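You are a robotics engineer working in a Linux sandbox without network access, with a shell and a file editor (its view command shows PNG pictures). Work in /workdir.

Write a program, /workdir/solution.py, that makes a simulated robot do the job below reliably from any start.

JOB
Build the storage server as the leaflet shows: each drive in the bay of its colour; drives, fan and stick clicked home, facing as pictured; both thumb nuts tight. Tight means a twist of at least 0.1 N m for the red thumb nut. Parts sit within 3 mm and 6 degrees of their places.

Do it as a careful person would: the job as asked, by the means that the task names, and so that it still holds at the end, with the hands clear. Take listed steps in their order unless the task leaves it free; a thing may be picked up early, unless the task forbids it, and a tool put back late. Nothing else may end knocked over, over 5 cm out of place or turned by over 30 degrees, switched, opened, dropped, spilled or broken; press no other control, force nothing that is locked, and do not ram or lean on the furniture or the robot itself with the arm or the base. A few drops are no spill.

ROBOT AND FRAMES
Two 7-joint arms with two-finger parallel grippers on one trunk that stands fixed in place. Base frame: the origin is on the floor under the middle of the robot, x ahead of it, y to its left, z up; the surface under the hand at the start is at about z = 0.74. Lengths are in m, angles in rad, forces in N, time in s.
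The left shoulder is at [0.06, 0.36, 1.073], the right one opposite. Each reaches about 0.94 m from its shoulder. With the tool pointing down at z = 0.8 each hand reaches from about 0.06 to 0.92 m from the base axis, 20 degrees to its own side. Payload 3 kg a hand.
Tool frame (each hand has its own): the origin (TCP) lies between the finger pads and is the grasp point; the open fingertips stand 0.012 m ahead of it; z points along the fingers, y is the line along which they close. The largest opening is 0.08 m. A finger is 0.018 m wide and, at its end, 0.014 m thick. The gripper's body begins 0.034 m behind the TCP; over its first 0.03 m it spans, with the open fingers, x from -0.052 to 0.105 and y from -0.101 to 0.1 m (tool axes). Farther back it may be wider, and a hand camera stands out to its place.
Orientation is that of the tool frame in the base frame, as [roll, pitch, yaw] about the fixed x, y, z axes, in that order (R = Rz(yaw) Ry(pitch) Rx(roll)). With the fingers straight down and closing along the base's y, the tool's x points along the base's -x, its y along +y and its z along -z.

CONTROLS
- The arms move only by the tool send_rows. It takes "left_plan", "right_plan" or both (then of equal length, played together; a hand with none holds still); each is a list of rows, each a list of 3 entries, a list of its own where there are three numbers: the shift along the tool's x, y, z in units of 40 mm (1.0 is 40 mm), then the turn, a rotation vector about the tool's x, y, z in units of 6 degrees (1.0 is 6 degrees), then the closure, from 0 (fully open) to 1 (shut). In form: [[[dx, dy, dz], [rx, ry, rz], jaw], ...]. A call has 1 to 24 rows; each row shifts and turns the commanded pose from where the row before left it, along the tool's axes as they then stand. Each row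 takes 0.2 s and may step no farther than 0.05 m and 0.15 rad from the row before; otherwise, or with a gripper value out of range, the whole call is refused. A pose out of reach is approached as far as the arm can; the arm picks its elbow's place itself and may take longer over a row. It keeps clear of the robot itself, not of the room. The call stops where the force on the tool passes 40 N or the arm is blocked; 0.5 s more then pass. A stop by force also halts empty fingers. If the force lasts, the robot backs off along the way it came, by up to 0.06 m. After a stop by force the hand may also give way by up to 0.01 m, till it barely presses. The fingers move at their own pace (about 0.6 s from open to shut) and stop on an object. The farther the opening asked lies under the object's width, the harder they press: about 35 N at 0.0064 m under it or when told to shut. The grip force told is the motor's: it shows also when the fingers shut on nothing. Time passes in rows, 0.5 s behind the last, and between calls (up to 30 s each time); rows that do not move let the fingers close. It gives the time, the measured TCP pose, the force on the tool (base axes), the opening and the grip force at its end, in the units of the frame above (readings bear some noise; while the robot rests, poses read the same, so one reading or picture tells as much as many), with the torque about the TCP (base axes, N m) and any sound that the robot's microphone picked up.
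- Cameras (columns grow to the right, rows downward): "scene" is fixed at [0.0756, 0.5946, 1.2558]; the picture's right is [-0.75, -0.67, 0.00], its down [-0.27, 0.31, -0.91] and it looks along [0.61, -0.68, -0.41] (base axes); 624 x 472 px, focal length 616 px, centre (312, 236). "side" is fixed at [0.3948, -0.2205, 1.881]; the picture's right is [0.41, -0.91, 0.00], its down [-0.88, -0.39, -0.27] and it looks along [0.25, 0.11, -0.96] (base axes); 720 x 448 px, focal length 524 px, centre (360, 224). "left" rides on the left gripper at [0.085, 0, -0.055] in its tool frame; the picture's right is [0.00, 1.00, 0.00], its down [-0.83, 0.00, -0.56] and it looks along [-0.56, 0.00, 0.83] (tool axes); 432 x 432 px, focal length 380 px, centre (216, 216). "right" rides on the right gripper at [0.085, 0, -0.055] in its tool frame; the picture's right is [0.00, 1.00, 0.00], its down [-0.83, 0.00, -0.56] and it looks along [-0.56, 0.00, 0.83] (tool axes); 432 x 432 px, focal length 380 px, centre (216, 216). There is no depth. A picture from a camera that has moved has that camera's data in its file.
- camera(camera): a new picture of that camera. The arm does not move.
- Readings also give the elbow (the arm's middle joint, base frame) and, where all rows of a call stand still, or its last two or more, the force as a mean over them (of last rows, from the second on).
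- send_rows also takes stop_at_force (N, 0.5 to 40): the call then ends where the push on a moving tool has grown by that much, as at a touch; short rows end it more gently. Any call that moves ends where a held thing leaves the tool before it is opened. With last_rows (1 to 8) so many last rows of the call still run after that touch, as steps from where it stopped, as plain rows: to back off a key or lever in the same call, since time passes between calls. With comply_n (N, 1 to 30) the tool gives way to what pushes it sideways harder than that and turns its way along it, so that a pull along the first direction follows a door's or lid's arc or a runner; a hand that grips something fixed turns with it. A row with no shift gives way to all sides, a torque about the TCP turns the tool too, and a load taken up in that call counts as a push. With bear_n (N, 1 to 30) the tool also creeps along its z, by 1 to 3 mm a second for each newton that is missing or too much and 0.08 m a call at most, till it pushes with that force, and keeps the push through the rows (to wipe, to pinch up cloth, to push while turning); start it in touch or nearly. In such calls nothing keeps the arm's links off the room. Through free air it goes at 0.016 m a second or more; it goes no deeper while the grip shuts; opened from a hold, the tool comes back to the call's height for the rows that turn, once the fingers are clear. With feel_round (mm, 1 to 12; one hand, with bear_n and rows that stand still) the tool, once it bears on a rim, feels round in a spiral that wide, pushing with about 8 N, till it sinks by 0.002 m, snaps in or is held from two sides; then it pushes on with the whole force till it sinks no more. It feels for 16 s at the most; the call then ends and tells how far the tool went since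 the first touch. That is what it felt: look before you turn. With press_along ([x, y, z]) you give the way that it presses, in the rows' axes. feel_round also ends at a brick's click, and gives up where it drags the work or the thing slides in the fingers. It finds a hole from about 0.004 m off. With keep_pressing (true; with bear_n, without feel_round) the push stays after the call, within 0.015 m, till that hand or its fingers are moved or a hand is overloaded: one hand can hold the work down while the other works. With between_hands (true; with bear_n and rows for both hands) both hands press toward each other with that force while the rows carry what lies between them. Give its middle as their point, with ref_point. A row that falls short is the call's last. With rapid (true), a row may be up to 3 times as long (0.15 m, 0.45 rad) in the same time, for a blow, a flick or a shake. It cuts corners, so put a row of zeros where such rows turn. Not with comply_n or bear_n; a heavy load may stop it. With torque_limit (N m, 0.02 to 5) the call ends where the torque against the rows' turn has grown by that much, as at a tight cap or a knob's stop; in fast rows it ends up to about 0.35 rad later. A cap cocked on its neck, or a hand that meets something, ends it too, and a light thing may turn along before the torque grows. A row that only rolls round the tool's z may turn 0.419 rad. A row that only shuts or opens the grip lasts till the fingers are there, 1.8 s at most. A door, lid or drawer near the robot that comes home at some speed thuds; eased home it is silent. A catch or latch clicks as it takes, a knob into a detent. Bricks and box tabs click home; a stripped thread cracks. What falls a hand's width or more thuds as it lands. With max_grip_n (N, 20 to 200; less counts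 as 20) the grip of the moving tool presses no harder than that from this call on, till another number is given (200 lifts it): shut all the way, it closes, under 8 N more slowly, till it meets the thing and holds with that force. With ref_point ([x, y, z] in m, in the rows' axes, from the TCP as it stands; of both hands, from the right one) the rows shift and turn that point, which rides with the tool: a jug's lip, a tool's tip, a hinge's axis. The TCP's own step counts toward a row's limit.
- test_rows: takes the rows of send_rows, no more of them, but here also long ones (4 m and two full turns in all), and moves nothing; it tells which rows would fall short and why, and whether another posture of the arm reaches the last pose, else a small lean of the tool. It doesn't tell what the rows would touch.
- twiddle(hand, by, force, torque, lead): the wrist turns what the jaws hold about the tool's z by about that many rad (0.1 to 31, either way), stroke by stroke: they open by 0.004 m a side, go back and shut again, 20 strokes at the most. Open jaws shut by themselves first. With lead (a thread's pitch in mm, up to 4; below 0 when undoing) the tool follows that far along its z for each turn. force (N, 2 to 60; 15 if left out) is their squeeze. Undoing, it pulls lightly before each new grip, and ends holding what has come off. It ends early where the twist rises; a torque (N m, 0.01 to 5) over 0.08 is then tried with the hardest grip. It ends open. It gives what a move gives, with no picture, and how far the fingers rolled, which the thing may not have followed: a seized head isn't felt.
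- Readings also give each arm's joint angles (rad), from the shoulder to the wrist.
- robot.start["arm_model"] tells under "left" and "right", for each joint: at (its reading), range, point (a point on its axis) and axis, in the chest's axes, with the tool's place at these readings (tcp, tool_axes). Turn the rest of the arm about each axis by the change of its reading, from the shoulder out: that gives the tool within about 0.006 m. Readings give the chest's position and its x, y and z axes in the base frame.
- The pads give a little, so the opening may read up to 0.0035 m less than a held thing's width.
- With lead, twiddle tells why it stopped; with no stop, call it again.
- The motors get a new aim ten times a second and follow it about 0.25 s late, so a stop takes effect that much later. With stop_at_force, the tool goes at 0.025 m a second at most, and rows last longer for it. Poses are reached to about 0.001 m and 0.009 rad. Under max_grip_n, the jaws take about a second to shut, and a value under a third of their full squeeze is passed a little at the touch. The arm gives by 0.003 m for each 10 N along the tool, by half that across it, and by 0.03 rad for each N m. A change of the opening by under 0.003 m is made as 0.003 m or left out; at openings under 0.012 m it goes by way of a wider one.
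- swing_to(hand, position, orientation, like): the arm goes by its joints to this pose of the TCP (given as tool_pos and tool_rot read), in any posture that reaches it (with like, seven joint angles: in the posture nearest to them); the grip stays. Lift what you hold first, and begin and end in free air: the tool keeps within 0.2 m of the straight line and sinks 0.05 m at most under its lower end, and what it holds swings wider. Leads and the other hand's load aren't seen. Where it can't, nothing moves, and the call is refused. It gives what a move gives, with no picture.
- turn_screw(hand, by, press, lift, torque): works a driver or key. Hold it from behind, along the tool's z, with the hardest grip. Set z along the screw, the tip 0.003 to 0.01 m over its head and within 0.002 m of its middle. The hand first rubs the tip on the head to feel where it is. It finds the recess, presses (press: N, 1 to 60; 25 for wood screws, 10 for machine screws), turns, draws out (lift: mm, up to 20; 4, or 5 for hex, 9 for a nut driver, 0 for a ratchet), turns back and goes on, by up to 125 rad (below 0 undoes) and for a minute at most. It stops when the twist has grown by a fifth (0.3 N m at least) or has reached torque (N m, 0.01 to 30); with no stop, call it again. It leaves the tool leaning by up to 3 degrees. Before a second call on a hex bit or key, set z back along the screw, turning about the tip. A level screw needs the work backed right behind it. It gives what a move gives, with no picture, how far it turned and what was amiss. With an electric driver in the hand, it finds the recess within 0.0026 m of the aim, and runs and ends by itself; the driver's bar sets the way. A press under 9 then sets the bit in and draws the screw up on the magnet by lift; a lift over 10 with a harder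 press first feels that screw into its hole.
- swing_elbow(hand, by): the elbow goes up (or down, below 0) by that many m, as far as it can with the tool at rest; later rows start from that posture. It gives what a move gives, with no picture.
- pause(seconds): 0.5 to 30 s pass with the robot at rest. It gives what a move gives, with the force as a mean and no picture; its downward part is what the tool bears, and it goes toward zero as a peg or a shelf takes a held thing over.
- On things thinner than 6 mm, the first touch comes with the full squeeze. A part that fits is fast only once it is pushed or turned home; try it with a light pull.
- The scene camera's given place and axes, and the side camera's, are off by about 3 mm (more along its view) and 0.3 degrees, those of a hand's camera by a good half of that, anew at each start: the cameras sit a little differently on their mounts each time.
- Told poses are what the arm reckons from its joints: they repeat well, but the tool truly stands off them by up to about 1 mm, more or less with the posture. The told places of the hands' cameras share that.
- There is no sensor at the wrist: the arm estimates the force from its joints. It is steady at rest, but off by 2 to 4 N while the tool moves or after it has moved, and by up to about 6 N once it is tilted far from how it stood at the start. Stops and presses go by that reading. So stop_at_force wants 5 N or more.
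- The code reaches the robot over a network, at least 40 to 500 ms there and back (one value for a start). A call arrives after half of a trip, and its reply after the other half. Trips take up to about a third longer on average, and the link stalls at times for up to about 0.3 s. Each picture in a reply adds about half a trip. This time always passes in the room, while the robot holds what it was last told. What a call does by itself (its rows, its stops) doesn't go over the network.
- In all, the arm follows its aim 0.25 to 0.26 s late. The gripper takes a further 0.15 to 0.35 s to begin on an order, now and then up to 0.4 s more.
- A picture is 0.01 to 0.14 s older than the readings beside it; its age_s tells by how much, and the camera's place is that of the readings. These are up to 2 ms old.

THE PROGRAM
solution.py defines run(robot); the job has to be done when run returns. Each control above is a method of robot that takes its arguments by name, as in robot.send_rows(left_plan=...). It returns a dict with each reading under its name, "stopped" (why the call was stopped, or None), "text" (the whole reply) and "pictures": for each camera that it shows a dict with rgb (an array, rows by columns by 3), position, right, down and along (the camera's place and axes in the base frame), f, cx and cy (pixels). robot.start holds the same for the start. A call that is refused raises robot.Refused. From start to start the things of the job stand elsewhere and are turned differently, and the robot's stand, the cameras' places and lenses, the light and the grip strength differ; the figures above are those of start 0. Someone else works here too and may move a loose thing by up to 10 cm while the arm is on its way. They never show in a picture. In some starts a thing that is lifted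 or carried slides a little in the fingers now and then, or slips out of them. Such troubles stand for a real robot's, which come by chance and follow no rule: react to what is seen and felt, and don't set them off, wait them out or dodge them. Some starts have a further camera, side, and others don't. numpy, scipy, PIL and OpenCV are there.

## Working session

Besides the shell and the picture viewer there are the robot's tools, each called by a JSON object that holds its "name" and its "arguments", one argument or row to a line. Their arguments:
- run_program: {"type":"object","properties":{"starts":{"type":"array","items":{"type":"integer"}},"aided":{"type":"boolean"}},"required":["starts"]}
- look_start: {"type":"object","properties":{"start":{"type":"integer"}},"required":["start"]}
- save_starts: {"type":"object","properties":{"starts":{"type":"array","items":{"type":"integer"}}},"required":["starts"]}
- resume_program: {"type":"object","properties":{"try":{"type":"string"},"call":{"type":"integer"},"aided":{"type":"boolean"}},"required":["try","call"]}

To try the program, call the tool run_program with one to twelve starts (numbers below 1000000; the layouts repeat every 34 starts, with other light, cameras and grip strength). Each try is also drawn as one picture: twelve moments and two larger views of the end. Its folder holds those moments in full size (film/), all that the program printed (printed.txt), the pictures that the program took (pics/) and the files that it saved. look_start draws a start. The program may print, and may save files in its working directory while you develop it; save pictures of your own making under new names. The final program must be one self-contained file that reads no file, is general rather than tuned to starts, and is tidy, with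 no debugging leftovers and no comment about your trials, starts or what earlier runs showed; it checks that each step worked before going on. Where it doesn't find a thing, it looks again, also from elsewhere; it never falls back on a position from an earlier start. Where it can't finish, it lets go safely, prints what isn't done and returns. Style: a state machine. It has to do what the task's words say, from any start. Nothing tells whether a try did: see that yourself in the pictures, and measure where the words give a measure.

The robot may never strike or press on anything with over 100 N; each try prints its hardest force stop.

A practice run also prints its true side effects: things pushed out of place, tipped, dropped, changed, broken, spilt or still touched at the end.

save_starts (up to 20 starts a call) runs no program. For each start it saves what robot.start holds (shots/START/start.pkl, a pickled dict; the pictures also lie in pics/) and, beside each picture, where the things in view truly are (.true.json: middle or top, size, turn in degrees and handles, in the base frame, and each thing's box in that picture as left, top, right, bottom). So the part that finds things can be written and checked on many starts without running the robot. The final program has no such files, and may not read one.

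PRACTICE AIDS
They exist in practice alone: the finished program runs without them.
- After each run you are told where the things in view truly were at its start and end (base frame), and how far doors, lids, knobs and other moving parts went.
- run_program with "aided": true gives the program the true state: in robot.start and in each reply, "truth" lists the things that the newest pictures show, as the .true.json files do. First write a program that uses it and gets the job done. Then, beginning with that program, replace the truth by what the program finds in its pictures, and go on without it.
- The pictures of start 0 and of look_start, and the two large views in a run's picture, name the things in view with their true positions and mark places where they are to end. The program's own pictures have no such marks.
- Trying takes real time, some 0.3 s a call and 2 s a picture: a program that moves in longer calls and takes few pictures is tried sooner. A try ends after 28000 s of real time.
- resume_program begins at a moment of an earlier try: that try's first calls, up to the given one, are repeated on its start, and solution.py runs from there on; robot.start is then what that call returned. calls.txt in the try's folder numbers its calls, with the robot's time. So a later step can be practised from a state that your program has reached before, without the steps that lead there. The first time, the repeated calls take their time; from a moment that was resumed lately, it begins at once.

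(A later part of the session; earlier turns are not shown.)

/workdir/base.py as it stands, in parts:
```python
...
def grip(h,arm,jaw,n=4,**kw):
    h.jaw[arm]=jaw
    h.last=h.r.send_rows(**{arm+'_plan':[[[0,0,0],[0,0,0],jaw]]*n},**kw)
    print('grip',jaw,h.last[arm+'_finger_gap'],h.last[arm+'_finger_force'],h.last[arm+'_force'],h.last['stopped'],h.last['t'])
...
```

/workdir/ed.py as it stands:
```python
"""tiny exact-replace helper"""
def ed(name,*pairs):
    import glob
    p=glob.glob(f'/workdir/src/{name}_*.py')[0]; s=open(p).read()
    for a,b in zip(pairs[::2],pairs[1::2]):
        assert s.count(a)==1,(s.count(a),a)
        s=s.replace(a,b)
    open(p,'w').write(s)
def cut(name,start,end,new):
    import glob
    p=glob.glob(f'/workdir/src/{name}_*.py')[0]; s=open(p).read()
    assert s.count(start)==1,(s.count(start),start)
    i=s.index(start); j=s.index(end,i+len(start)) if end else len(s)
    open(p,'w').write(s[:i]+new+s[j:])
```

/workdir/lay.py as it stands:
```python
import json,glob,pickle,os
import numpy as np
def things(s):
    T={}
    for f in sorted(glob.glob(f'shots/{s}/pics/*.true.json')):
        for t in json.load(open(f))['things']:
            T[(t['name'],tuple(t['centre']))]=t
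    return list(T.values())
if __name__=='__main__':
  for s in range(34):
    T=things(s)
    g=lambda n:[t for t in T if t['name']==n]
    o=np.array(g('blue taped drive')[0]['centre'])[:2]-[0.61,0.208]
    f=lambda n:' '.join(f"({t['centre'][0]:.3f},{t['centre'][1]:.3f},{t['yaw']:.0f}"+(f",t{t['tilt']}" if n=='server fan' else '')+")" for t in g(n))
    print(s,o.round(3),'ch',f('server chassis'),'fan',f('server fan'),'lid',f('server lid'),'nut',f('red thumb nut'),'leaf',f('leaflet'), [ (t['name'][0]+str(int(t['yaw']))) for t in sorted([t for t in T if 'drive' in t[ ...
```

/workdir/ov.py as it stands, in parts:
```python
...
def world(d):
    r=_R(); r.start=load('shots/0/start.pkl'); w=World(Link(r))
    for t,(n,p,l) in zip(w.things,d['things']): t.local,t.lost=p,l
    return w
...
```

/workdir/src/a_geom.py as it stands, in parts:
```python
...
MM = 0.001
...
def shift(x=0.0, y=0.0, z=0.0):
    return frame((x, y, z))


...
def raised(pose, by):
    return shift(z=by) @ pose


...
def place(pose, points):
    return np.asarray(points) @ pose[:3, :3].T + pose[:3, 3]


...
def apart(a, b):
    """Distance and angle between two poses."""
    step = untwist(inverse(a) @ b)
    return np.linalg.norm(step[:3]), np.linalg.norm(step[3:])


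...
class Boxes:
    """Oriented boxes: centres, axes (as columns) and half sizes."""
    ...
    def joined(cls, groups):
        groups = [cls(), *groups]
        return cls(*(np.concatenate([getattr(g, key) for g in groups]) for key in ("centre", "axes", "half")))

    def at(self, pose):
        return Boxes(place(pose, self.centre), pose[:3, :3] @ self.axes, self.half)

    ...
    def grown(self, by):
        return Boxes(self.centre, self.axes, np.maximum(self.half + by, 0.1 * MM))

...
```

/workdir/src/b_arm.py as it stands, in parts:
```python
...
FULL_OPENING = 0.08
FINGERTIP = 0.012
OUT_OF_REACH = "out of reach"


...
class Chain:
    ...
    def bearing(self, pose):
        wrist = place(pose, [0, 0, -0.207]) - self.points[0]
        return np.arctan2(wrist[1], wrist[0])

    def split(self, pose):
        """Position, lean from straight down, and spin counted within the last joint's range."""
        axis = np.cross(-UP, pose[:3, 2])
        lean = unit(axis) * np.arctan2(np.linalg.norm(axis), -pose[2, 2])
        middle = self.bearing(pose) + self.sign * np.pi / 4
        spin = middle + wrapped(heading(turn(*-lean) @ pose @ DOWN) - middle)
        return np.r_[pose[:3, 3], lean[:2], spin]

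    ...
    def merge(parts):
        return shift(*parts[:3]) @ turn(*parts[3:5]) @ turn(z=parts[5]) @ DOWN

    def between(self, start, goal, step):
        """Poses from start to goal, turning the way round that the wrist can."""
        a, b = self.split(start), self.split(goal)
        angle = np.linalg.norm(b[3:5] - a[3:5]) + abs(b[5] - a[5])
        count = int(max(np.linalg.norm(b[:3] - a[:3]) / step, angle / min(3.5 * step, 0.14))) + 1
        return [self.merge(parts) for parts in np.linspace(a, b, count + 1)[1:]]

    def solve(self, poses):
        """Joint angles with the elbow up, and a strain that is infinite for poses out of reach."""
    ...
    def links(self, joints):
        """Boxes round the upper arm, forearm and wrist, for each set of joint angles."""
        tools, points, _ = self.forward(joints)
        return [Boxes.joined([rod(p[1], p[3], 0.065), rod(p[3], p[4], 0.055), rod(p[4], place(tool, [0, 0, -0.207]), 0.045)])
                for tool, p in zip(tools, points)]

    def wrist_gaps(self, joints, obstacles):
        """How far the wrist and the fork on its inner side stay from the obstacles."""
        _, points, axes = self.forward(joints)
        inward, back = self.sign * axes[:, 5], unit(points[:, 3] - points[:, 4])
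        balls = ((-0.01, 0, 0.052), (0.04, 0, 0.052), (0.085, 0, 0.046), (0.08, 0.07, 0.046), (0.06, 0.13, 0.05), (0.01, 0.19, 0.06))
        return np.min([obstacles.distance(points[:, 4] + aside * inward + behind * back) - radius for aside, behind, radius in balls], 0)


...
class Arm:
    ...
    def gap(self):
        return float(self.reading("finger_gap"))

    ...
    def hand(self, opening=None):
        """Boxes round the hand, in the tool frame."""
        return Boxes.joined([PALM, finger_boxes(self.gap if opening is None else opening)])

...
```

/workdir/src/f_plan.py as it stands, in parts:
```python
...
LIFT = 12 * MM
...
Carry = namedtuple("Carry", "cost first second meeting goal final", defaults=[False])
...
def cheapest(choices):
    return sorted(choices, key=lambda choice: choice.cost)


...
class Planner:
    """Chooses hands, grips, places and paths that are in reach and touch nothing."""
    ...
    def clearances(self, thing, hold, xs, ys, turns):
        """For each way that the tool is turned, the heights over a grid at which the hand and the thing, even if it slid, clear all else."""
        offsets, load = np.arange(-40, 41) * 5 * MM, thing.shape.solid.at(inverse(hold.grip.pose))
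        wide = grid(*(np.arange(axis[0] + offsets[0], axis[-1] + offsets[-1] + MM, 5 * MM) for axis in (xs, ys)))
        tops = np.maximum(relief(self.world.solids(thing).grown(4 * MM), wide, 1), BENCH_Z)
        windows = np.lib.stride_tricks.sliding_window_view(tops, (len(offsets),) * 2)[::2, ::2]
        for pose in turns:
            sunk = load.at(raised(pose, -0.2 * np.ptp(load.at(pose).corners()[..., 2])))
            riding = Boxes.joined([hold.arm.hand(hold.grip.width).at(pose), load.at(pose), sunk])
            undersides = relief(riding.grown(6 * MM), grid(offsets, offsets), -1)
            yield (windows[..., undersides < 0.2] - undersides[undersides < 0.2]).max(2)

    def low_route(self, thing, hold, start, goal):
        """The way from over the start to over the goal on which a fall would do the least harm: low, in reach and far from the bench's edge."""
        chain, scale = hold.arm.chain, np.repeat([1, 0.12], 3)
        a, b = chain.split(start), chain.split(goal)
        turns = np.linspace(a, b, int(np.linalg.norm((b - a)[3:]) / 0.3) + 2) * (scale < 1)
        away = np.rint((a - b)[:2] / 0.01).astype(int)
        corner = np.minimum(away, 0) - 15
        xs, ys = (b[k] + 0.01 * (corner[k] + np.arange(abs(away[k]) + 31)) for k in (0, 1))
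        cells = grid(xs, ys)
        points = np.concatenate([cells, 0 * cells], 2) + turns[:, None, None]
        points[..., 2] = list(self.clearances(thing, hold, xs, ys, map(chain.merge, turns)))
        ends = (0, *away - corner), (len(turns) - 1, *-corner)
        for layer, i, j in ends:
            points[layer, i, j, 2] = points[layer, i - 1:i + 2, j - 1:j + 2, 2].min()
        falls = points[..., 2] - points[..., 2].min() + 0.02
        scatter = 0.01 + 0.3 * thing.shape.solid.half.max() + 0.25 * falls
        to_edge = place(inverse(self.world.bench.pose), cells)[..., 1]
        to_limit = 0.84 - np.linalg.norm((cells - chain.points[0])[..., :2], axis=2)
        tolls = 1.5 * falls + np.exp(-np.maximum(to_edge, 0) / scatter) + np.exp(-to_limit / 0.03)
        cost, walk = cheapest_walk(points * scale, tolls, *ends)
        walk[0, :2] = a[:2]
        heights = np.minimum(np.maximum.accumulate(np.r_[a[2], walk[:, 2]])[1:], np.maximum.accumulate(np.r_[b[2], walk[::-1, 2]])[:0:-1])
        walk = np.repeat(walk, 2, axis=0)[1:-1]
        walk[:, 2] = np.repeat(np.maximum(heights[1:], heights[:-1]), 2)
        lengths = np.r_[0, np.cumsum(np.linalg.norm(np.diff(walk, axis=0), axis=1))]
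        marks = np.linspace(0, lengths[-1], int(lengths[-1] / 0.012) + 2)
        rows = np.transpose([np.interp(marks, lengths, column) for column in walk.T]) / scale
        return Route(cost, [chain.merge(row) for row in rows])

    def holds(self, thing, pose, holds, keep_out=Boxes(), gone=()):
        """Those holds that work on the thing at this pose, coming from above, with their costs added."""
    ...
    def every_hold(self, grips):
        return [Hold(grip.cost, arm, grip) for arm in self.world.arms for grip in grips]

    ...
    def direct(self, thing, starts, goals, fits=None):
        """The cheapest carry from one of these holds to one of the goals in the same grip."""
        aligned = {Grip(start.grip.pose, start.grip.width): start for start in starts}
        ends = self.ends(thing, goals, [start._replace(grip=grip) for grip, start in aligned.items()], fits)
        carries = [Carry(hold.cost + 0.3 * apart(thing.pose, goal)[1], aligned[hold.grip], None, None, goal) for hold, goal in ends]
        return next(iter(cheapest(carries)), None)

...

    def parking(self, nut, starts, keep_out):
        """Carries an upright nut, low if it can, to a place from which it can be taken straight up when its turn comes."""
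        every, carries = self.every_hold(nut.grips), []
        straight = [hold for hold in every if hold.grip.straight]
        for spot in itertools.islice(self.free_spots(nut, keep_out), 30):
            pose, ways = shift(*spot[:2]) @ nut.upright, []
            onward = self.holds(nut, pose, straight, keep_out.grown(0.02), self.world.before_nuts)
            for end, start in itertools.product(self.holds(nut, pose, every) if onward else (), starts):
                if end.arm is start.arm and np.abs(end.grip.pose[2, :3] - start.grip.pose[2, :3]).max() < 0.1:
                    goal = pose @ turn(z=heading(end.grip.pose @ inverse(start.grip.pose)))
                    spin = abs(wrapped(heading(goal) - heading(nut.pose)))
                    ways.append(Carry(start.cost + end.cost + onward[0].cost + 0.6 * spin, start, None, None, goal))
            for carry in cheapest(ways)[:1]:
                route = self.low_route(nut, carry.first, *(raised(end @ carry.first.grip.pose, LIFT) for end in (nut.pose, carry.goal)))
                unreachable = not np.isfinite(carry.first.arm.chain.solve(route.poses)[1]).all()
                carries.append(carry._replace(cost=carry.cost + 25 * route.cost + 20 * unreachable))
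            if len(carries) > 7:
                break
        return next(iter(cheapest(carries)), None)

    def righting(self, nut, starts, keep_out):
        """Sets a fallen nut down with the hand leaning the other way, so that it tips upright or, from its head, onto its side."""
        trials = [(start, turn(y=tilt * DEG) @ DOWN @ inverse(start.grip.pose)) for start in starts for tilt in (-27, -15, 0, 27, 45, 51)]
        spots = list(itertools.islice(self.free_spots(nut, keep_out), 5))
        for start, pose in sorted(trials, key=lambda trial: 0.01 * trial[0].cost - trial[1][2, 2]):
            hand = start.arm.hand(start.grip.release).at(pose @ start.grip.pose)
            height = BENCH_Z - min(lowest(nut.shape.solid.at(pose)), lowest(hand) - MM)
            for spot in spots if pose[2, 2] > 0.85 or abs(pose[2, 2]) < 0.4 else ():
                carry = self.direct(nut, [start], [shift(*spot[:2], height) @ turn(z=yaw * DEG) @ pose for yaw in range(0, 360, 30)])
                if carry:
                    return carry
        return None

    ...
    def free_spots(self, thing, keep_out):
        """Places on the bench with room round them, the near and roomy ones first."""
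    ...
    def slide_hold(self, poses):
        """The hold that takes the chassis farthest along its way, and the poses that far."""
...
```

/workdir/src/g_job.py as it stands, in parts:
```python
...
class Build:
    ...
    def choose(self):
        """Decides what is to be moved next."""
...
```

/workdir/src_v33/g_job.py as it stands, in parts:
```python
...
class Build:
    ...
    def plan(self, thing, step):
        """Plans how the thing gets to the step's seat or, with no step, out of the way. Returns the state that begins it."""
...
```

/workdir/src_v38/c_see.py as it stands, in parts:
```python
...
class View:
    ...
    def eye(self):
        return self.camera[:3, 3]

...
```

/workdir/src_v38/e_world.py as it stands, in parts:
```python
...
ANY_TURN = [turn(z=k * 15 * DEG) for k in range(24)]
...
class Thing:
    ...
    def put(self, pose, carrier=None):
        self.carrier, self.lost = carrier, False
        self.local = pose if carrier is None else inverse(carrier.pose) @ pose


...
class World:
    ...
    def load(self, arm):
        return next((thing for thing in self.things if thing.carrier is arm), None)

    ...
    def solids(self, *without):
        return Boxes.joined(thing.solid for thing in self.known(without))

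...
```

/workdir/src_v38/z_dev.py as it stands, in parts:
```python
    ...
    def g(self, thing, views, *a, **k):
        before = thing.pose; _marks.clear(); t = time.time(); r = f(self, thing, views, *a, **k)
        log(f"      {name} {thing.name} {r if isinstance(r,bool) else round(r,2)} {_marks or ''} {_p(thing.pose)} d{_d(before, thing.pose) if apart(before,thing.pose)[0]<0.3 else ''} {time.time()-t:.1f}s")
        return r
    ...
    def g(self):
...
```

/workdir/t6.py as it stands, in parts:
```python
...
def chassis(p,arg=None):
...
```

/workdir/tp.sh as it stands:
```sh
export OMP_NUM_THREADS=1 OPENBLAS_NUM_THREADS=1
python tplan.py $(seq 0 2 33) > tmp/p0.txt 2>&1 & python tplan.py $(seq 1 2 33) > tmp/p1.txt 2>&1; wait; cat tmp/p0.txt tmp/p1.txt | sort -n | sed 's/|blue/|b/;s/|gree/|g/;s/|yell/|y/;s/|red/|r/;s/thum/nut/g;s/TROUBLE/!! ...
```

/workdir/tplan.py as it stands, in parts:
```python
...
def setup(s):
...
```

View /workdir/tmp/route5.png

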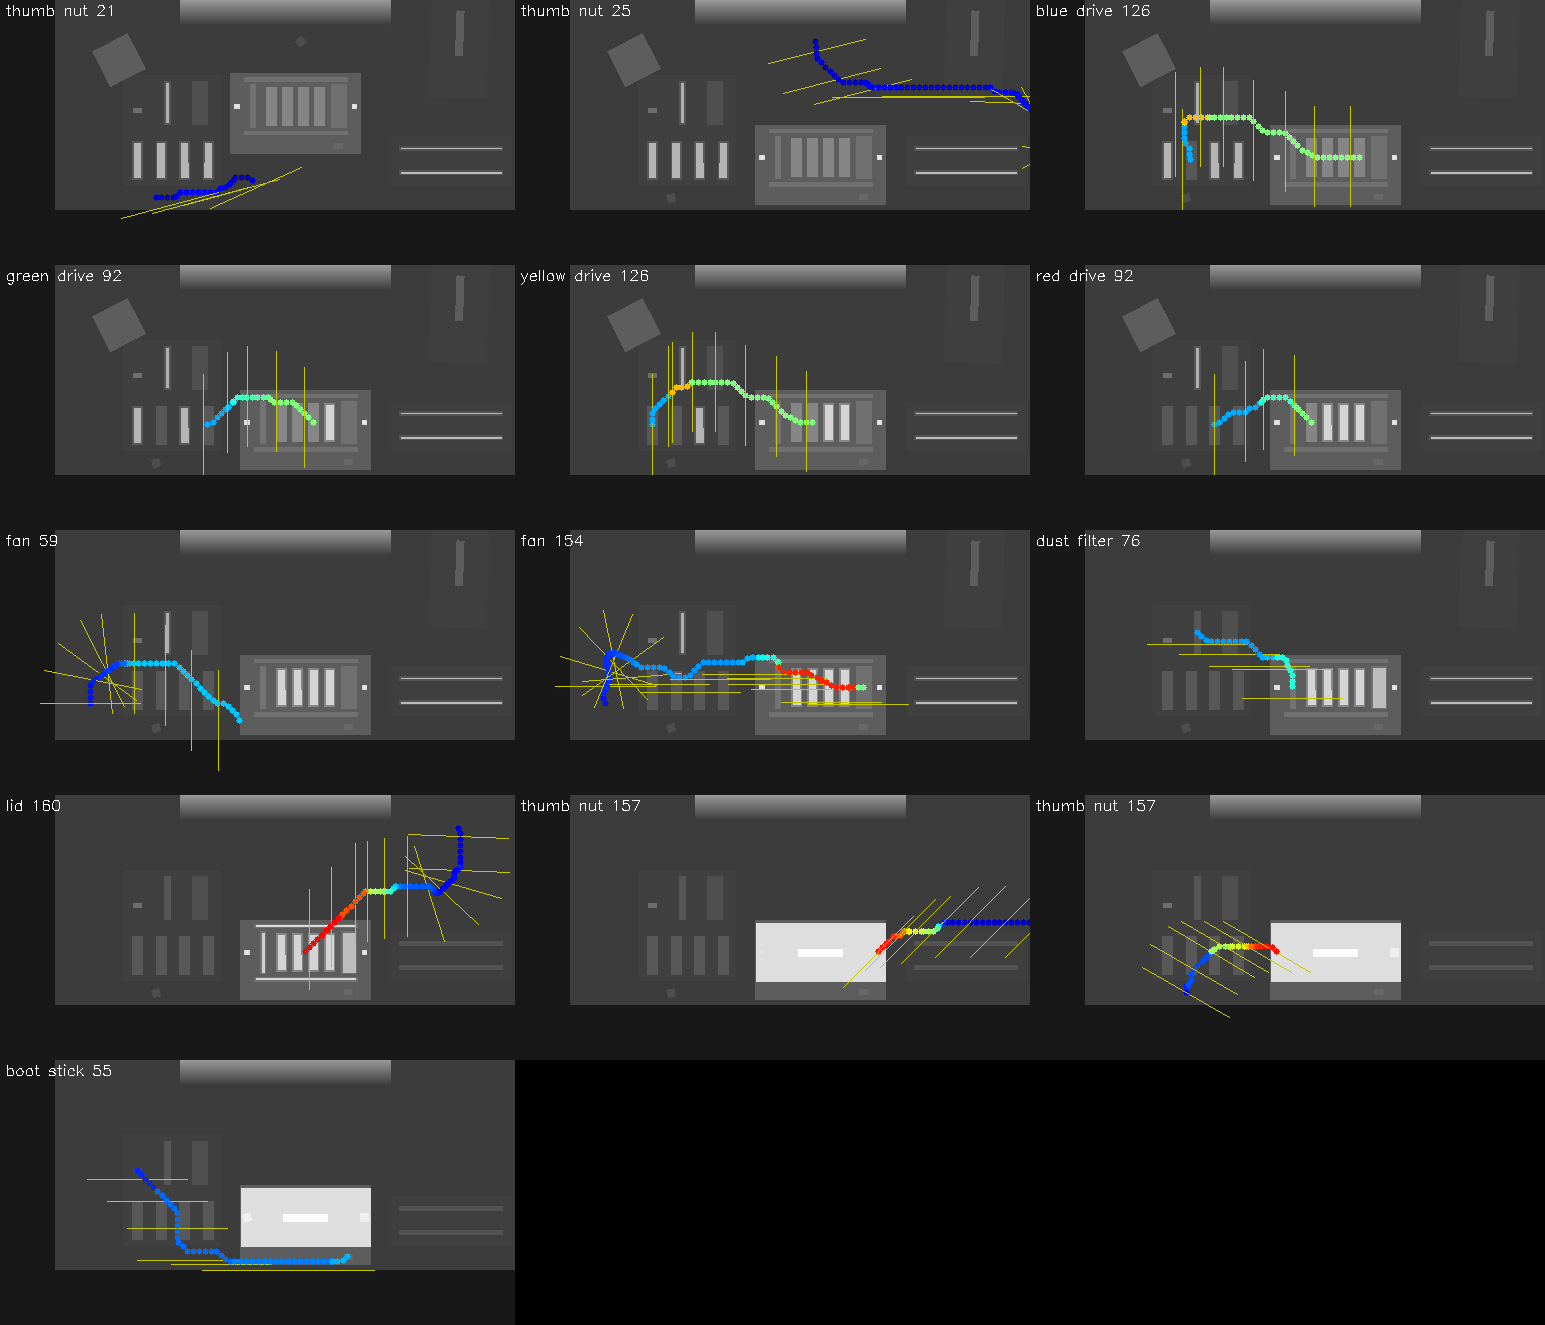

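```bash
cd /workdir && cat > tmp/x.py <<'EOF'
from tplan import *
b=setup(5); w=b.world; P_=b.planner
st=b.choose(); b.thing.put(b.plan.goal); st=b.choose(); h,poses=P_.slide_hold(b.plan); w.chassis.put(poses[-1])
lr=Planner.low_route
def f(self,th,hold,s,g):
    r=lr(self,th,hold,s,g); ch=hold.arm.chain; j,st=ch.solve(r.poses); ob=w.solids(th)
    gaps=[l.gap(ob) for l in ch.links(j)]; k=int(np.argmin(gaps))
    print(g[:3,3].round(2),hold.arm.side,f'{25*r.cost:.2f} n{len(r.poses)} strain{st.max():.2f} links{min(gaps)*1000:.0f} wrist{ch.wrist_gaps(j,ob).min()*1000:.0f}',[t.name for t in w.things if t is not th and ch.links(j[[k]])[0].gap(t.solid)<0],j[k].round(1),j[-1].round(1))
    return r
Planner.low_route=f
b.choose()
EOF
PYTHONPATH=$PYTHONPATH:. python tmp/x.py
```

```text
[ 0.75 -0.37  0.77] right 5.84 n52 strain1.06 links-18 wrist-15 ['chassis'] [ 0.3  1.  -0.   1.6 -0.  -0.1 -3.1] [ 0.1  1.2 -0.1  0.9 -0.3  1.5 -0.6]
[0.59 0.11 0.77] right 8.81 n58 strain1.06 links-3 wrist3 ['chassis'] [ 0.3  1.4 -0.   0.9 -0.   0.3 -3.1] [ 1.2  0.9 -0.5  1.8 -0.7  0.2 -1.5]
[ 0.59 -0.37  0.77] right 8.46 n58 strain1.06 links-3 wrist3 ['chassis'] [ 0.3  1.4 -0.   0.9 -0.   0.3 -3.1] [ 0.8  0.8 -0.7  2.5 -0.  -0.4 -2.2]
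[ 0.75 -0.49  0.77] right 7.47 n76 strain1.13 links-25 wrist-20 ['chassis'] [ 0.2  1.   0.   1.6  0.  -0.1 -3.1] [-0.4  1.3  0.1  0.8  0.3  1.6  0.7]
[ 0.81 -0.35  0.77] right 8.11 n70 strain1.06 links-29 wrist-20 ['chassis'] [ 0.2  1.   0.   1.6  0.  -0.1 -3.2] [-0.2  1.1  0.2  1.1  0.5  1.1  1.1]
[ 0.59 -0.43  0.77] right 11.38 n126 strain1.24 links-33 wrist-20 ['chassis'] [ 0.2  1.   0.   1.6  0.  -0.1 -3.2] [-0.3  0.5  0.1  2.2  1.9  0.3  0.6]
[0.59 0.27 0.77] right 12.35 n70 strain1.06 links-3 wrist3 ['chassis'] [ 0.3  1.4 -0.   0.9 -0.   0.3 -3.1] [ 1.1  1.2 -0.3  1.2 -0.5  0.3 -1.9]
[ 0.73 -0.57  0.77] right 8.30 n100 strain1.24 links-33 wrist-20 ['chassis'] [ 0.2  1.   0.   1.6  0.  -0.1 -3.2] [-0.6  0.9  0.2  1.6  0.7  0.8  1.1]
```

```bash
cd /workdir && cat > tmp/e3.py <<'EOF'
from ed import *
cut('f','    def parking(self','    def righting(self','''    def parking(self, nut, starts, keep_out):
        """Carries a nut, low if it can, to a place from which it can be taken straight up when its turn comes."""
        starts = [start for start in starts if start.grip.pose[2, 2] < -0.6][:6]
        straight, carries = [hold for hold in self.every_hold(nut.grips) if hold.grip.straight], []
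        for spot in itertools.islice(self.free_spots(nut, keep_out), 30):
            pose = shift(*spot[:2]) @ nut.upright
            onward = self.holds(nut, pose, straight, keep_out.grown(0.02), self.world.before_nuts)
            carry = onward and self.direct(nut, starts, [pose @ spin for spin in ANY_TURN[::2]])
            if carry:
                route = self.low_route(nut, carry.first, *(raised(end @ carry.first.grip.pose, LIFT) for end in (nut.pose, carry.goal)))
                unreachable = not np.isfinite(carry.first.arm.chain.solve(route.poses)[1]).all()
                carries.append(carry._replace(cost=carry.cost + onward[0].cost + 25 * route.cost + 20 * unreachable))
            if len(carries) > 5:
                break
        return next(iter(cheapest(carries)), None)

''')
ed('f','''        carries = [Carry(hold.cost + 0.3 * apart(thing.pose, goal)[1], aligned[hold.grip], None, None, goal) for hold, goal in ends]
''','''        carries = [Carry(hold.cost + 0.3 * hold.arm.chain.turning(thing.pose @ hold.grip.pose, goal @ hold.grip.pose),
                         aligned[hold.grip], None, None, goal) for hold, goal in ends]
''',
'np.arange(-40, 41) * 5 * MM','np.arange(-50, 51) * 5 * MM',
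'''            riding = Boxes.joined([hold.arm.hand(hold.grip.width).at(pose), load.at(pose), sunk])
''','''            wrist = Boxes(place(pose, WRIST), np.eye(3), [0.11, 0.11, 0.05])
            riding = Boxes.joined([hold.arm.hand(hold.grip.width).at(pose), wrist, load.at(pose), sunk])
''',
'int(np.linalg.norm((b - a)[3:]) / 0.3) + 2','int(chain.turning(start, goal) / 0.3) + 2')
ed('b','''    def between(self, start, goal, step):
        """Poses from start to goal, turning the way round that the wrist can."""
        a, b = self.split(start), self.split(goal)
        angle = np.linalg.norm(b[3:5] - a[3:5]) + abs(b[5] - a[5])
        count = int(max(np.linalg.norm(b[:3] - a[:3]) / step, angle / min(3.5 * step, 0.14))) + 1
        return [self.merge(parts) for parts in np.linspace(a, b, count + 1)[1:]]
''','''    def turning(self, start, goal):
        """How far the tool turns from start to goal, the way round that the wrist can."""
        change = self.split(goal) - self.split(start)
        return np.linalg.norm(change[3:5]) + abs(change[5])

    def between(self, start, goal, step):
        """Poses from start to goal, no farther apart than the step."""
        count = int(max(apart(start, goal)[0] / step, self.turning(start, goal) / min(3.5 * step, 0.14))) + 1
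        return [self.merge(parts) for parts in np.linspace(self.split(start), self.split(goal), count + 1)[1:]]
''','FINGERTIP = 0.012\n','FINGERTIP = 0.012\nWRIST = (0, 0, -0.207)\n',
'wrist = place(pose, [0, 0, -0.207]) -','wrist = place(pose, WRIST) -','place(tool, [0, 0, -0.207])','place(tool, WRIST)')
EOF
PYTHONPATH=$PYTHONPATH:. python tmp/e3.py && PYTHONPATH=$PYTHONPATH:. python tmp/x.py && bash tp.sh
```

```text
[ 0.75 -0.37  0.77] right 5.79 n49 strain0.97 links-20 wrist-10 ['chassis'] [ 0.5  1.  -0.3  1.6 -0.2 -0.  -2.5] [ 0.1  1.2 -0.1  0.9 -0.3  1.5 -0.6]
[0.59 0.11 0.77] right 9.02 n57 strain0.99 links-3 wrist6 ['chassis'] [ 0.3  1.3 -0.   0.9 -0.   0.3 -3.1] [ 1.2  0.9 -0.5  1.8 -0.7  0.2 -1.5]
[ 0.59 -0.37  0.77] right 8.68 n56 strain0.99 links-3 wrist6 ['chassis'] [ 0.3  1.3 -0.   0.9 -0.   0.3 -3.1] [ 0.8  0.8 -0.7  2.5 -0.  -0.4 -2.2]
[0.59 0.17 0.77] right 9.76 n62 strain0.99 links-3 wrist6 ['chassis'] [ 0.3  1.3 -0.   0.9 -0.   0.3 -3.1] [ 1.1  1.  -0.4  1.6 -0.6  0.3 -1.6]
[ 0.81 -0.35  0.77] right 8.31 n69 strain0.99 links-21 wrist-12 ['chassis'] [ 0.2  1.   0.   1.6  0.  -0.1 -3.1] [-0.2  1.1  0.2  1.1  0.5  1.1  1.1]
[ 0.59 -0.43  0.77] right 11.68 n125 strain1.24 links-22 wrist-18 ['chassis'] [ 0.3  1.  -0.   1.5 -0.  -0.  -3.1] [-0.3  0.5  0.1  2.2  1.9  0.3  0.6]
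0: slide r0 80/80 |b l30 z126/49|g r15 z92/26|y l0 z126/44|r l0 z92/24|fan l0>r>l z164/81 l15|dust l0 z76/25|side r0|side r0|lid r0 z160/48|nut r0 z157/27|nut l0 z157/49|boot l33 z55/48| 16s route0.6s
1: nut r15 z112/54 R(0.73,-0.57)|slide r0 70/70 |b l30 z126/49|g r15 z92/26|y l0 z126/44|r l0 z92/24|fan l30>r>l z59/49 l0 R(0.63,0.30)|fan l15 z154/89|dust l0 z76/25|side r0|side r0|lid r0 z160/46|nut r0 z157/43|nut l0 z157/36|boot l33 z55/48| 23s route0.4s
2: fan r0>l z72/63 l0 R(0.64,0.40)|nut l0 z63/42 R(0.70,0.37)|slide r0 17/17 |nut r23 z17/56 HIGH-14 R(0.72,-0.49)|b l0 z126/52|g l0 z92/28|y l0 z126/44|r l0 z92/26|fan l0 z82/69|dust l0 z75/25|side r0|side r0|lid r0 z160/48|nut r0 z157/46|nut l0 z157/40|boot l33 z154/62| 27s route0.3s
3: nut r0 z68/83 R(0.60,-0.54)|slide r0 12/12 |nut r23!3.3 z17/55 HIGH-16 R(0.72,-0.32)|b l0 z126/49|g l0 z92/26|y l0 z126/44|r l0 z92/26|fan l30!2.5>r>l z155/50 l0|dust l0 z75/25|side r0|side r0|lid r0 z160/49|nut r0 z157/30|nut r0 z157/74|boot l33 z55/48| 26s route0.4s
4: nut r0 z68/62 R(0.68,-0.64)|nut r0 z55/53 R(0.72,-0.64)|slide r0 70/70 |b r0 z130/52|g r15 z92/28|y r0 z130/43|r r0 z92/26|fan l30v!4.0>r>l z59/41 HIGH1 l0 R(0.58,0.25)|fan r15 z73/89|dust l0 z75/25|side r0|side r0|lid r0 z160/52|nut r0 z157/44|nut r0 z157/72|boot l33 z55/48| 28s route0.5s
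5: nut r0 z106/67 R(0.75,-0.49)|slide r0 15/15 |nut r36!3.8 z108/57 HIGH-3 R(0.59,0.11)|b l30 z126/49|g r15 z92/26|y l0 z126/44|r l0 z92/24|fan l30>r>l z59/49 l0 R(0.63,0.30)|fan l15 z154/89|dust l0 z76/25|side r0|side r0|lid r30 z160/62 HIGH0|nut r0 z157/37|nut l0 z157/32|boot l33 z55/48| 29s route0.5s
6: nut r0 z55/41 HIGH1 R(0.72,-0.44)|slide l0 12/12 |nut l23!2.6 z70/48 R(0.72,0.44)|b l0 z126/52|g l0 z92/29|y l0 z126/44|r l0 z92/26|fan l0>r z160/36 r0 R(0.76,-0.15)|fan r0 z70/49|dust l0 z75/25|side r0|side r0|lid r0 z160/56|nut r0 z157/46|nut l0 z157/42|boot l33 z154/62| 22s route0.3s
7: nut r0 z55/66 R(0.70,-0.50)|nut r0 z55/63 R(0.70,-0.36)|slide r0 68/68 |b l0 z126/49|g l0 z92/26|y l0 z126/44|r l0 z92/26|fan l0>r z155/50 r0 R(0.72,-0.29)|fan r0 z70/48|dust l0 z75/25|side r0|side r0|lid r0 z160/62|nut r0 z157/30|nut r0 z157/68|boot l33 z55/48| 30s route0.3s
8: nut r0 z55/49 R(0.70,-0.38)|nut r0 z106/65 R(0.68,-0.42)|slide l0 16/16 |b l0 z126/52|g l0 z92/29|y l0 z126/44|r l0 z92/26|fan l30v!3.2>r z162/37 r0 R(0.74,-0.17)|fan r0 z70/49|dust l0 z75/25|side r0|side r0|lid r0 z160/53 HIGH-0|nut r0 z157/40|nut r0 z157/66|boot l33 z154/62| 27s route0.2s
9: nut l0 z109/54 R(0.71,0.34)|slide r0 11/11 |b l0 z126/49|g l0 z92/26|y l0 z126/44|r l0 z92/24|fan l0>r z152/46 r0 R(0.81,-0.19)|fan r0 z70/48|dust l0 z75/25|side r0|side r0|lid r0 z160/49|nut r0 z157/38|nut l0 z157/41|boot l33 z55/48| 21s route0.2s
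10: nut r0 z68/41 R(0.70,-0.33)|slide r0 20/20 |b l0 z126/52|g l0 z92/28|y l0 z126/44|r l0 z92/26|fan l15v>r>l z159/40 l0|dust l0 z75/25|side r0|side r0|lid r0 z160/44|nut r0 z157/32|nut l0 z157/32|boot l33 z154/62| 23s route0.2s
11: nut l23 z109/55 R(0.72,0.43)|nut r0 z55/36 R(0.76,-0.33)|slide r0 18/18 |b l0 z126/52|g l0 z92/28|y l0 z126/44|r l0 z92/26|fan l0>r z151/50 r0 R(0.74,-0.24)|fan r0 z70/49|dust l0 z75/25|side r0|side r0|lid r0 z160/67|nut r0 z157/35|nut l0 z157/45|boot l33 z154/62| 28s route0.4s
12: slide l0 40/40 |b l0 z126/52|g l0 z92/28|y l0 z126/44|r l0 z92/26|fan l0>r z151/44 r0 R(0.78,-0.16)|fan r0 z70/50|dust l0 z75/25|side r0|side r0|lid r0 z160/49|nut r0 z157/34|nut l15 z13/8 R(0.82,0.27)|nut l0 z157/38|boot l33 z154/62| 23s route0.2s
13: nut r0 z68/47 R(0.70,-0.40)|slide r0 21/21 |b l0 z126/49|g l0 z92/26|y l0 z126/44|r l0 z92/26|fan l0>r z155/70 r0 R(0.72,-0.53)|fan r0 z70/65|dust l0 z75/25|side r0|side r0|lid r15 z160/62|nut r0 z157/33|nut l36!2.6 z35/30 R(0.72,0.32)|nut l0 z157/40|boot l33 z55/48| 25s route0.4s
14: nut r0 z68/42 R(0.70,-0.35)|slide r0 17/17 |b l0 z126/52|g l0 z92/28|y l0 z126/44|r l0 z92/26|fan l15v>r>l z155/39 l0|dust l0 z75/25|side r0|side r0|lid r0 z160/50|nut r0 z157/36|nut r0 z157/56|boot l33 z154/62| 20s route0.2s
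15: fan r0>l z92/64 l0 R(0.74,0.30)|nut r0 z75/54 R(0.70,-0.47)|slide r0 46/46 |b r0 z130/44|g l0 z92/26|y l0 z126/44|r l0 z92/26|fan l0>r z150/50 r0|dust l0 z75/25|side r0|side r0|lid r0 z160/51|nut r15 z18/17 R(0.72,-0.51)|nut r0 z157/35|nut r0 z157/64|boot l33 z55/48| 27s route0.4s
16: slide r0 65/65 |b l0 z130/45|g l0 z92/26|y l0 z130/42|r l0 z92/24|fan l15 z154/45|dust l0 z75/25|side r0|side r0|lid r0 z160/49|nut r0 z157/37|nut l36!4.3 z35/31 R(0.73,0.32)|nut l0 z157/39|boot l33 z55/48| 17s route0.2s
17: nut l0 z62/53 R(0.75,0.22)|slide r0 36/36 |b r0 z130/43|g r15 z92/26|y l30 z126/45|r r0 z92/24|fan l0>r z91/46 r0 R(0.81,-0.27)|fan r0 z70/43|dust l0 z76/25|side r0|side r0|lid r0 z160/51|nut r36!2.6 z13/25 R(0.75,-0.52)|nut r0 z157/35|nut l0 z157/40|boot l33 z55/48| 23s route0.2s
18: fan r0>l z129/55 l0 R(0.69,0.30)|nut l0 z63/44 R(0.75,0.27)|nut r0 z68/57 R(0.75,-0.49)|slide r0 20/20 |b l30 z126/49|g r15 z92/26|y l0 z126/44|r l0 z92/24|fan l15 z154/74|dust l0 z76/25|side r0|side r0|lid r30 z160/58|nut r0 z157/37|nut l0 z157/40|boot l33 z55/48| 26s route0.4s
19: nut r0 z106/46 R(0.70,-0.44)|nut r0 z73/46 R(0.70,-0.38)|slide r0 19/19 |b l0 z126/49|g l0 z92/26|y l0 z126/44|r l0 z92/26|fan l0>r z155/41 r0 R(0.76,-0.17)|fan r0 z70/42|dust l0 z75/25|side r0|side r0|lid r0 z160/47|nut r0 z157/32|nut r0 z157/63|boot l33 z55/48| 23s route0.2s
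20: nut r0 z96/57 R(0.70,-0.51)|slide r0 11/11 |b r0 z130/44|g l0 z92/26|y l0 z126/44|r l0 z92/26|fan l0>r z125/57 r0 R(0.76,-0.38)|fan r0 z70/49|dust l0 z75/25|side r0|side r0|lid r15!5.2 z160/77 HIGH-1000|nut r0 z157/38|nut l0 z157/33|boot l33 z55/48| 19s route0.4s
21: nut r0 z55/58 HIGH2 R(0.77,-0.54)|slide r0 15/15 |nut r30!5.0 z20/81 HIGH-39 R(0.67,-0.54)|b l0 z126/49|g l0 z92/26|y l0 z126/44|r l0 z92/24|drag fan l22!2.9 [0.02 0.03 0.  ]|fan l30v!3.8>r>l z164/86 l15|dust l0 z75/25|side r0|side r0|lid r0 z160/44|nut r0 z157/47|nut r0 z157/67|boot l33 z55/48| 24s route0.7s
22: fan r0>l>r z91/60 r15 R(0.91,-0.31)|nut r0 z68/50 R(0.75,-0.46)|slide r0 16/16 |b l0 z126/49|g l0 z92/26|y l0 z126/44|r l0 z92/24|fan r15 z70/56|dust l0 z75/25|side r0|side r0|lid r0 z160/51|nut r45!5.0 z15/26 R(0.75,-0.40)|nut r0 z157/33|nut r0 z157/60|boot l33 z55/48| 22s route0.5s
23: nut r0 z50/55 R(0.75,-0.43)|nut r0 z50/41 R(0.75,-0.47)|slide r30 21/21 |b l30 z126/49|g r15 z92/26|y l0 z126/44|r l0 z92/24|fan l0>r z96/52 r0 R(0.79,-0.34)|fan r0 z70/49|dust l0 z76/25|side r0|side r0|lid r38!5.5 z160/66 HIGH-1000|nut r0 z157/32|nut r0 z157/56|boot l33 z55/48| 25s route0.4s
24: slide r0 17/17 |b l0 z126/52|g l0 z92/28|y l0 z126/44|r l0 z92/26|fan l0>r z151/50 r0 R(0.72,-0.24)|fan r0 z70/48|dust l0 z75/25|side r0|side r0|lid r15 z160/62|nut r0 z157/47|nut l0 z157/33|boot l33 z154/62| 13s route0.4s
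25: fan r0>l z129/57 l0 R(0.69,0.35)|nut l0 z62/62 R(0.75,0.32)|nut r0 z18/37 R(0.75,-0.40)|slide r15 8/23 |slide r0 16/16 |b l0 z126/49|g l0 z92/26|y l0 z126/44|r l0 z92/24|fan l15 z154/74|dust l0 z75/25|side r0|side r0|lid r0!3.5 z160/47 HIGH-1000|nut r0 z157/33|nut l0 z157/40|boot l33 z55/48| 23s route0.3s
26: slide r0 14/14 |nut l23!2.9 z79/40 R(0.76,0.37)|nut l15!2.9 z13/13 R(0.82,0.19)|b l0 z126/52|g l0 z92/28|y l0 z126/44|r l0 z92/26|fan l0>r z151/40 r0 R(0.78,-0.12)|fan r0 z70/53|dust l0 z75/25|side r0|side r0|lid r0 z160/47|nut l0 z157/48|nut l0 z157/42|boot l33 z154/62| 21s route0.2s
27: fan r0>l z98/62 l0 R(0.64,0.35)|nut r0 z68/54 R(0.74,-0.56)|slide r0 16/16 |nut r23 z18/61 HIGH-10 R(0.68,-0.52)|b l0 z126/49|g l0 z92/26|y l0 z126/44|r l0 z92/26|fan l0 z88/69 HIGH-1000|dust l0 z75/25|side r0|side r0|lid r0 z160/48|nut r0 z157/43|nut r0 z157/72|boot l33 z55/48| 21s route0.3s
28: fan l15v>r>l z100/64 l0 R(0.64,0.45)|nut l15 z29/24 R(0.54,0.42)|slide r15 65/65 |nut r15 z16/45 R(0.66,-0.44)|b l0 z126/52|g l0 z92/29|y l0 z126/44|r l0 z92/26|fan l0 z82/73|dust l0 z75/25|side r0|side r0|lid r0 z160/57|nut r0 z157/46|nut l0 z157/46|boot l33 z154/62| 28s route0.3s
29: nut r0 z24/46 HIGH2 R(0.70,-0.48)|slide r0 38/38 |b l0 z126/49|g l0 z92/26|y l0 z126/44|r l0 z92/26|fan l15v>r>l z155/50 l0|dust l0 z75/25|side r0|side r0|lid r15 z160/63|nut r0 z157/30|nut r0 z157/66|boot l33 z55/48| 14s route0.3s
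30: nut r0 z68/49 R(0.75,-0.45)|nut r0 z55/64 R(0.65,-0.59)|slide r15 22/22 |b l30 z126/49|g r15 z92/26|y l0 z126/44|r l0 z92/24|fan l0>r z96/52 r0 R(0.79,-0.34)|fan r0 z70/49|dust l0 z76/25|side r0|side r0|lid r0!3.8 z160/56 HIGH-1000|nut r0 z157/33|nut r0 z157/72|boot l33 z55/48| 18s route0.2s
31: nut r0 z55/62 R(0.65,-0.59)|slide r0 12/12 |nut r15v!3.1 z21/51 R(0.75,-0.49)|b l30 z126/49|g r15 z92/26|y l0 z126/44|r l0 z92/24|fan l0>r z96/52 r0 R(0.79,-0.34)|fan r0 z70/49|dust l0 z76/25|side r0|side r0|lid r38!3.4 z160/68|nut r0 z157/37|nut r0 z157/72|boot l33 z55/48| 16s route0.4s
32: nut r0 z68/65 R(0.65,-0.59)|slide r0 14/14 |b l30 z126/49|g r15 z92/26|y l0 z126/44|r l0 z92/24|fan l0>r z77/47 HIGH1 r0 R(0.81,-0.22)|fan r0 z70/43|dust l0 z76/25|side r0|side r0|lid r15 z160/49|nut r0 z157/25|nut r0 z157/72|boot l33 z55/48| 13s route0.2s
33: nut r0 z55/54 R(0.74,-0.61)|nut r0 z68/62 R(0.68,-0.57)|slide r0 27/27 |b r0 z130/44|g l0 z92/26|y l0 z126/44|r l0 z92/26|fan l0>r z125/42 r0 R(0.78,-0.20)|fan r0 z70/42|dust l0 z75/25|side r0|side r0|lid r0 z160/49|nut r0 z157/43|nut r0 z157/72|boot l33 z55/48| 17s route0.2s
```

```bash
cd /workdir && for d in runs/038*; do echo $d; grep -h "twiddle" $d/log.txt | sed "s/{.*}//; s/ F\[.*gap/ /; s/|.*hardest.*//" | cut -c1-260; done 2>/dev/null | head -70; ls -d runs/038* | head -3
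```

```text
runs/038_start1061
   #293 t936 l twiddle  p[ 611.7 -199.7  156.5] 28.2/0 fingers rolled: 19.199 | strokes: 7
   #294 t997 l twiddle  p[ 611.7 -199.3  155.6] 28.2/0 fingers rolled: 15.708 | strokes: 6
   #295 t1058 l twiddle  p[ 611.2 -199.5  155.5] 27.9/0 fingers rolled: 10.838 | strokes: 6 | stopped: the twist at the wrist rose to the torque asked for
   #309 t1163 l twiddle  p[626.4  33.9 153.4] 28.2/0 fingers rolled: 19.199 | strokes: 7
   #310 t1223 l twiddle  p[625.7  34.6 152.3] 28.2/0 fingers rolled: 15.708 | strokes: 6
   #311 t1259 l twiddle  p[625.8  34.3 153. ] 27.9/0 fingers rolled: 4.224 | strokes: 4 | stopped: the twist at the wrist rose to the torque asked for
runs/038_start1062
runs/038_start1063
runs/038_start1064
runs/038_start1065
   #335 t1107 r twiddle  p[ 616.2 -142.9  151.5] 28.2/0 fingers rolled: 17.977 | strokes: 7
   #336 t1168 r twiddle  p[ 616.  -142.3  150.4] 28.2/0 fingers rolled: 15.708 | strokes: 6
   #337 t1241 r twiddle  p[ 616.  -143.   151.5] 28.2/0 fingers rolled: 13.718 | strokes: 7 | stopped: the twist at the wrist rose to the torque asked for
   #352 t1344 r twiddle  p[615.2  91.7 152.2] 28.2/0 fingers rolled: 17.628 | strokes: 7
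   #353 t1404 r twiddle  p[615.   91.4 150.2] 28.2/0 fingers rolled: 15.708 | strokes: 6
   #354 t1473 r twiddle  p[614.6  91.2 149.4] 28.2/0 fingers rolled: 11.624 | strokes: 7
   #355 t1540 r twiddle  p[614.5  91.5 149.6] 27.5/0 fingers rolled: 14.504 | strokes: 7
   #356 t1608 r twiddle  p[613.9  91.9 148.2] 28.6/0 fingers rolled: 15.708 | strokes: 6
   #357 t1671 r twiddle  p[613.4  91.5 148.2] 28.2/0 fingers rolled: 10.455 | strokes: 6
   #369 t1771 l twiddle  p[612.5  91.7 150.9] 28.2/0 fingers rolled: 12.322 | strokes: 8
   #370 t1837 l twiddle  p[612.7  91.9 152.8] 28.2/0 fingers rolled: 12.671 | strokes: 6
   #371 t1908 l twiddle  p[611.1  92.5 153.2] 27.9/0 fingers rolled: 8.709 | strokes: 9 | stopped: the twist at the wrist rose to the torque asked for
runs/038_start1066
runs/038_start1067
runs/038_start1068
runs/038_start1070
runs/038_start1071
   #307 t901 r twiddle  p[ 662.8 -297.2  150.9] 28.1/0 fingers rolled: 17.628 | strokes: 7
   #308 t961 r twiddle  p[ 662.5 -298.5  148.7] 28.1/0 fingers rolled: 15.708 | strokes: 6
   #309 t1048 r twiddle  p[ 662.4 -298.   148.8] 28.1/0 fingers rolled: 14.504 | strokes: 9
   #310 t1119 r twiddle  p[ 661.8 -298.6  149.6] 28.1/0 fingers rolled: 17.802 | strokes: 7
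   #311 t1182 r twiddle  p[ 661.2 -297.7  149.9] 28.1/0 fingers rolled: 9.442 | strokes: 7
   #312 t1244 r twiddle  p[ 661.3 -298.1  150.5] 28.1/0 fingers rolled: 8.378 | strokes: 7
   #323 t1332 r twiddle  p[ 660.8 -299.5  148.9] 28.1/0 fingers rolled: 13.701 | strokes: 8 | stopped: the twist at the wrist rose to the torque asked for
   #339 t1437 l twiddle  p[669.  -64.4 151. ] 28.1/0 fingers rolled: 19.722 | strokes: 7
   #340 t1497 l twiddle  p[668.7 -63.9 150.4] 28.1/0 fingers rolled: 15.708 | strokes: 6
   #341 t1544 l twiddle  p[668.6 -63.8 150.4] 28.1/0 fingers rolled: 5.707 | strokes: 6 | stopped: the twist at the wrist rose to the torque asked for
runs/038_start1072
runs/038_start1073
runs/038_start1061
runs/038_start1062
runs/038_start1063
```

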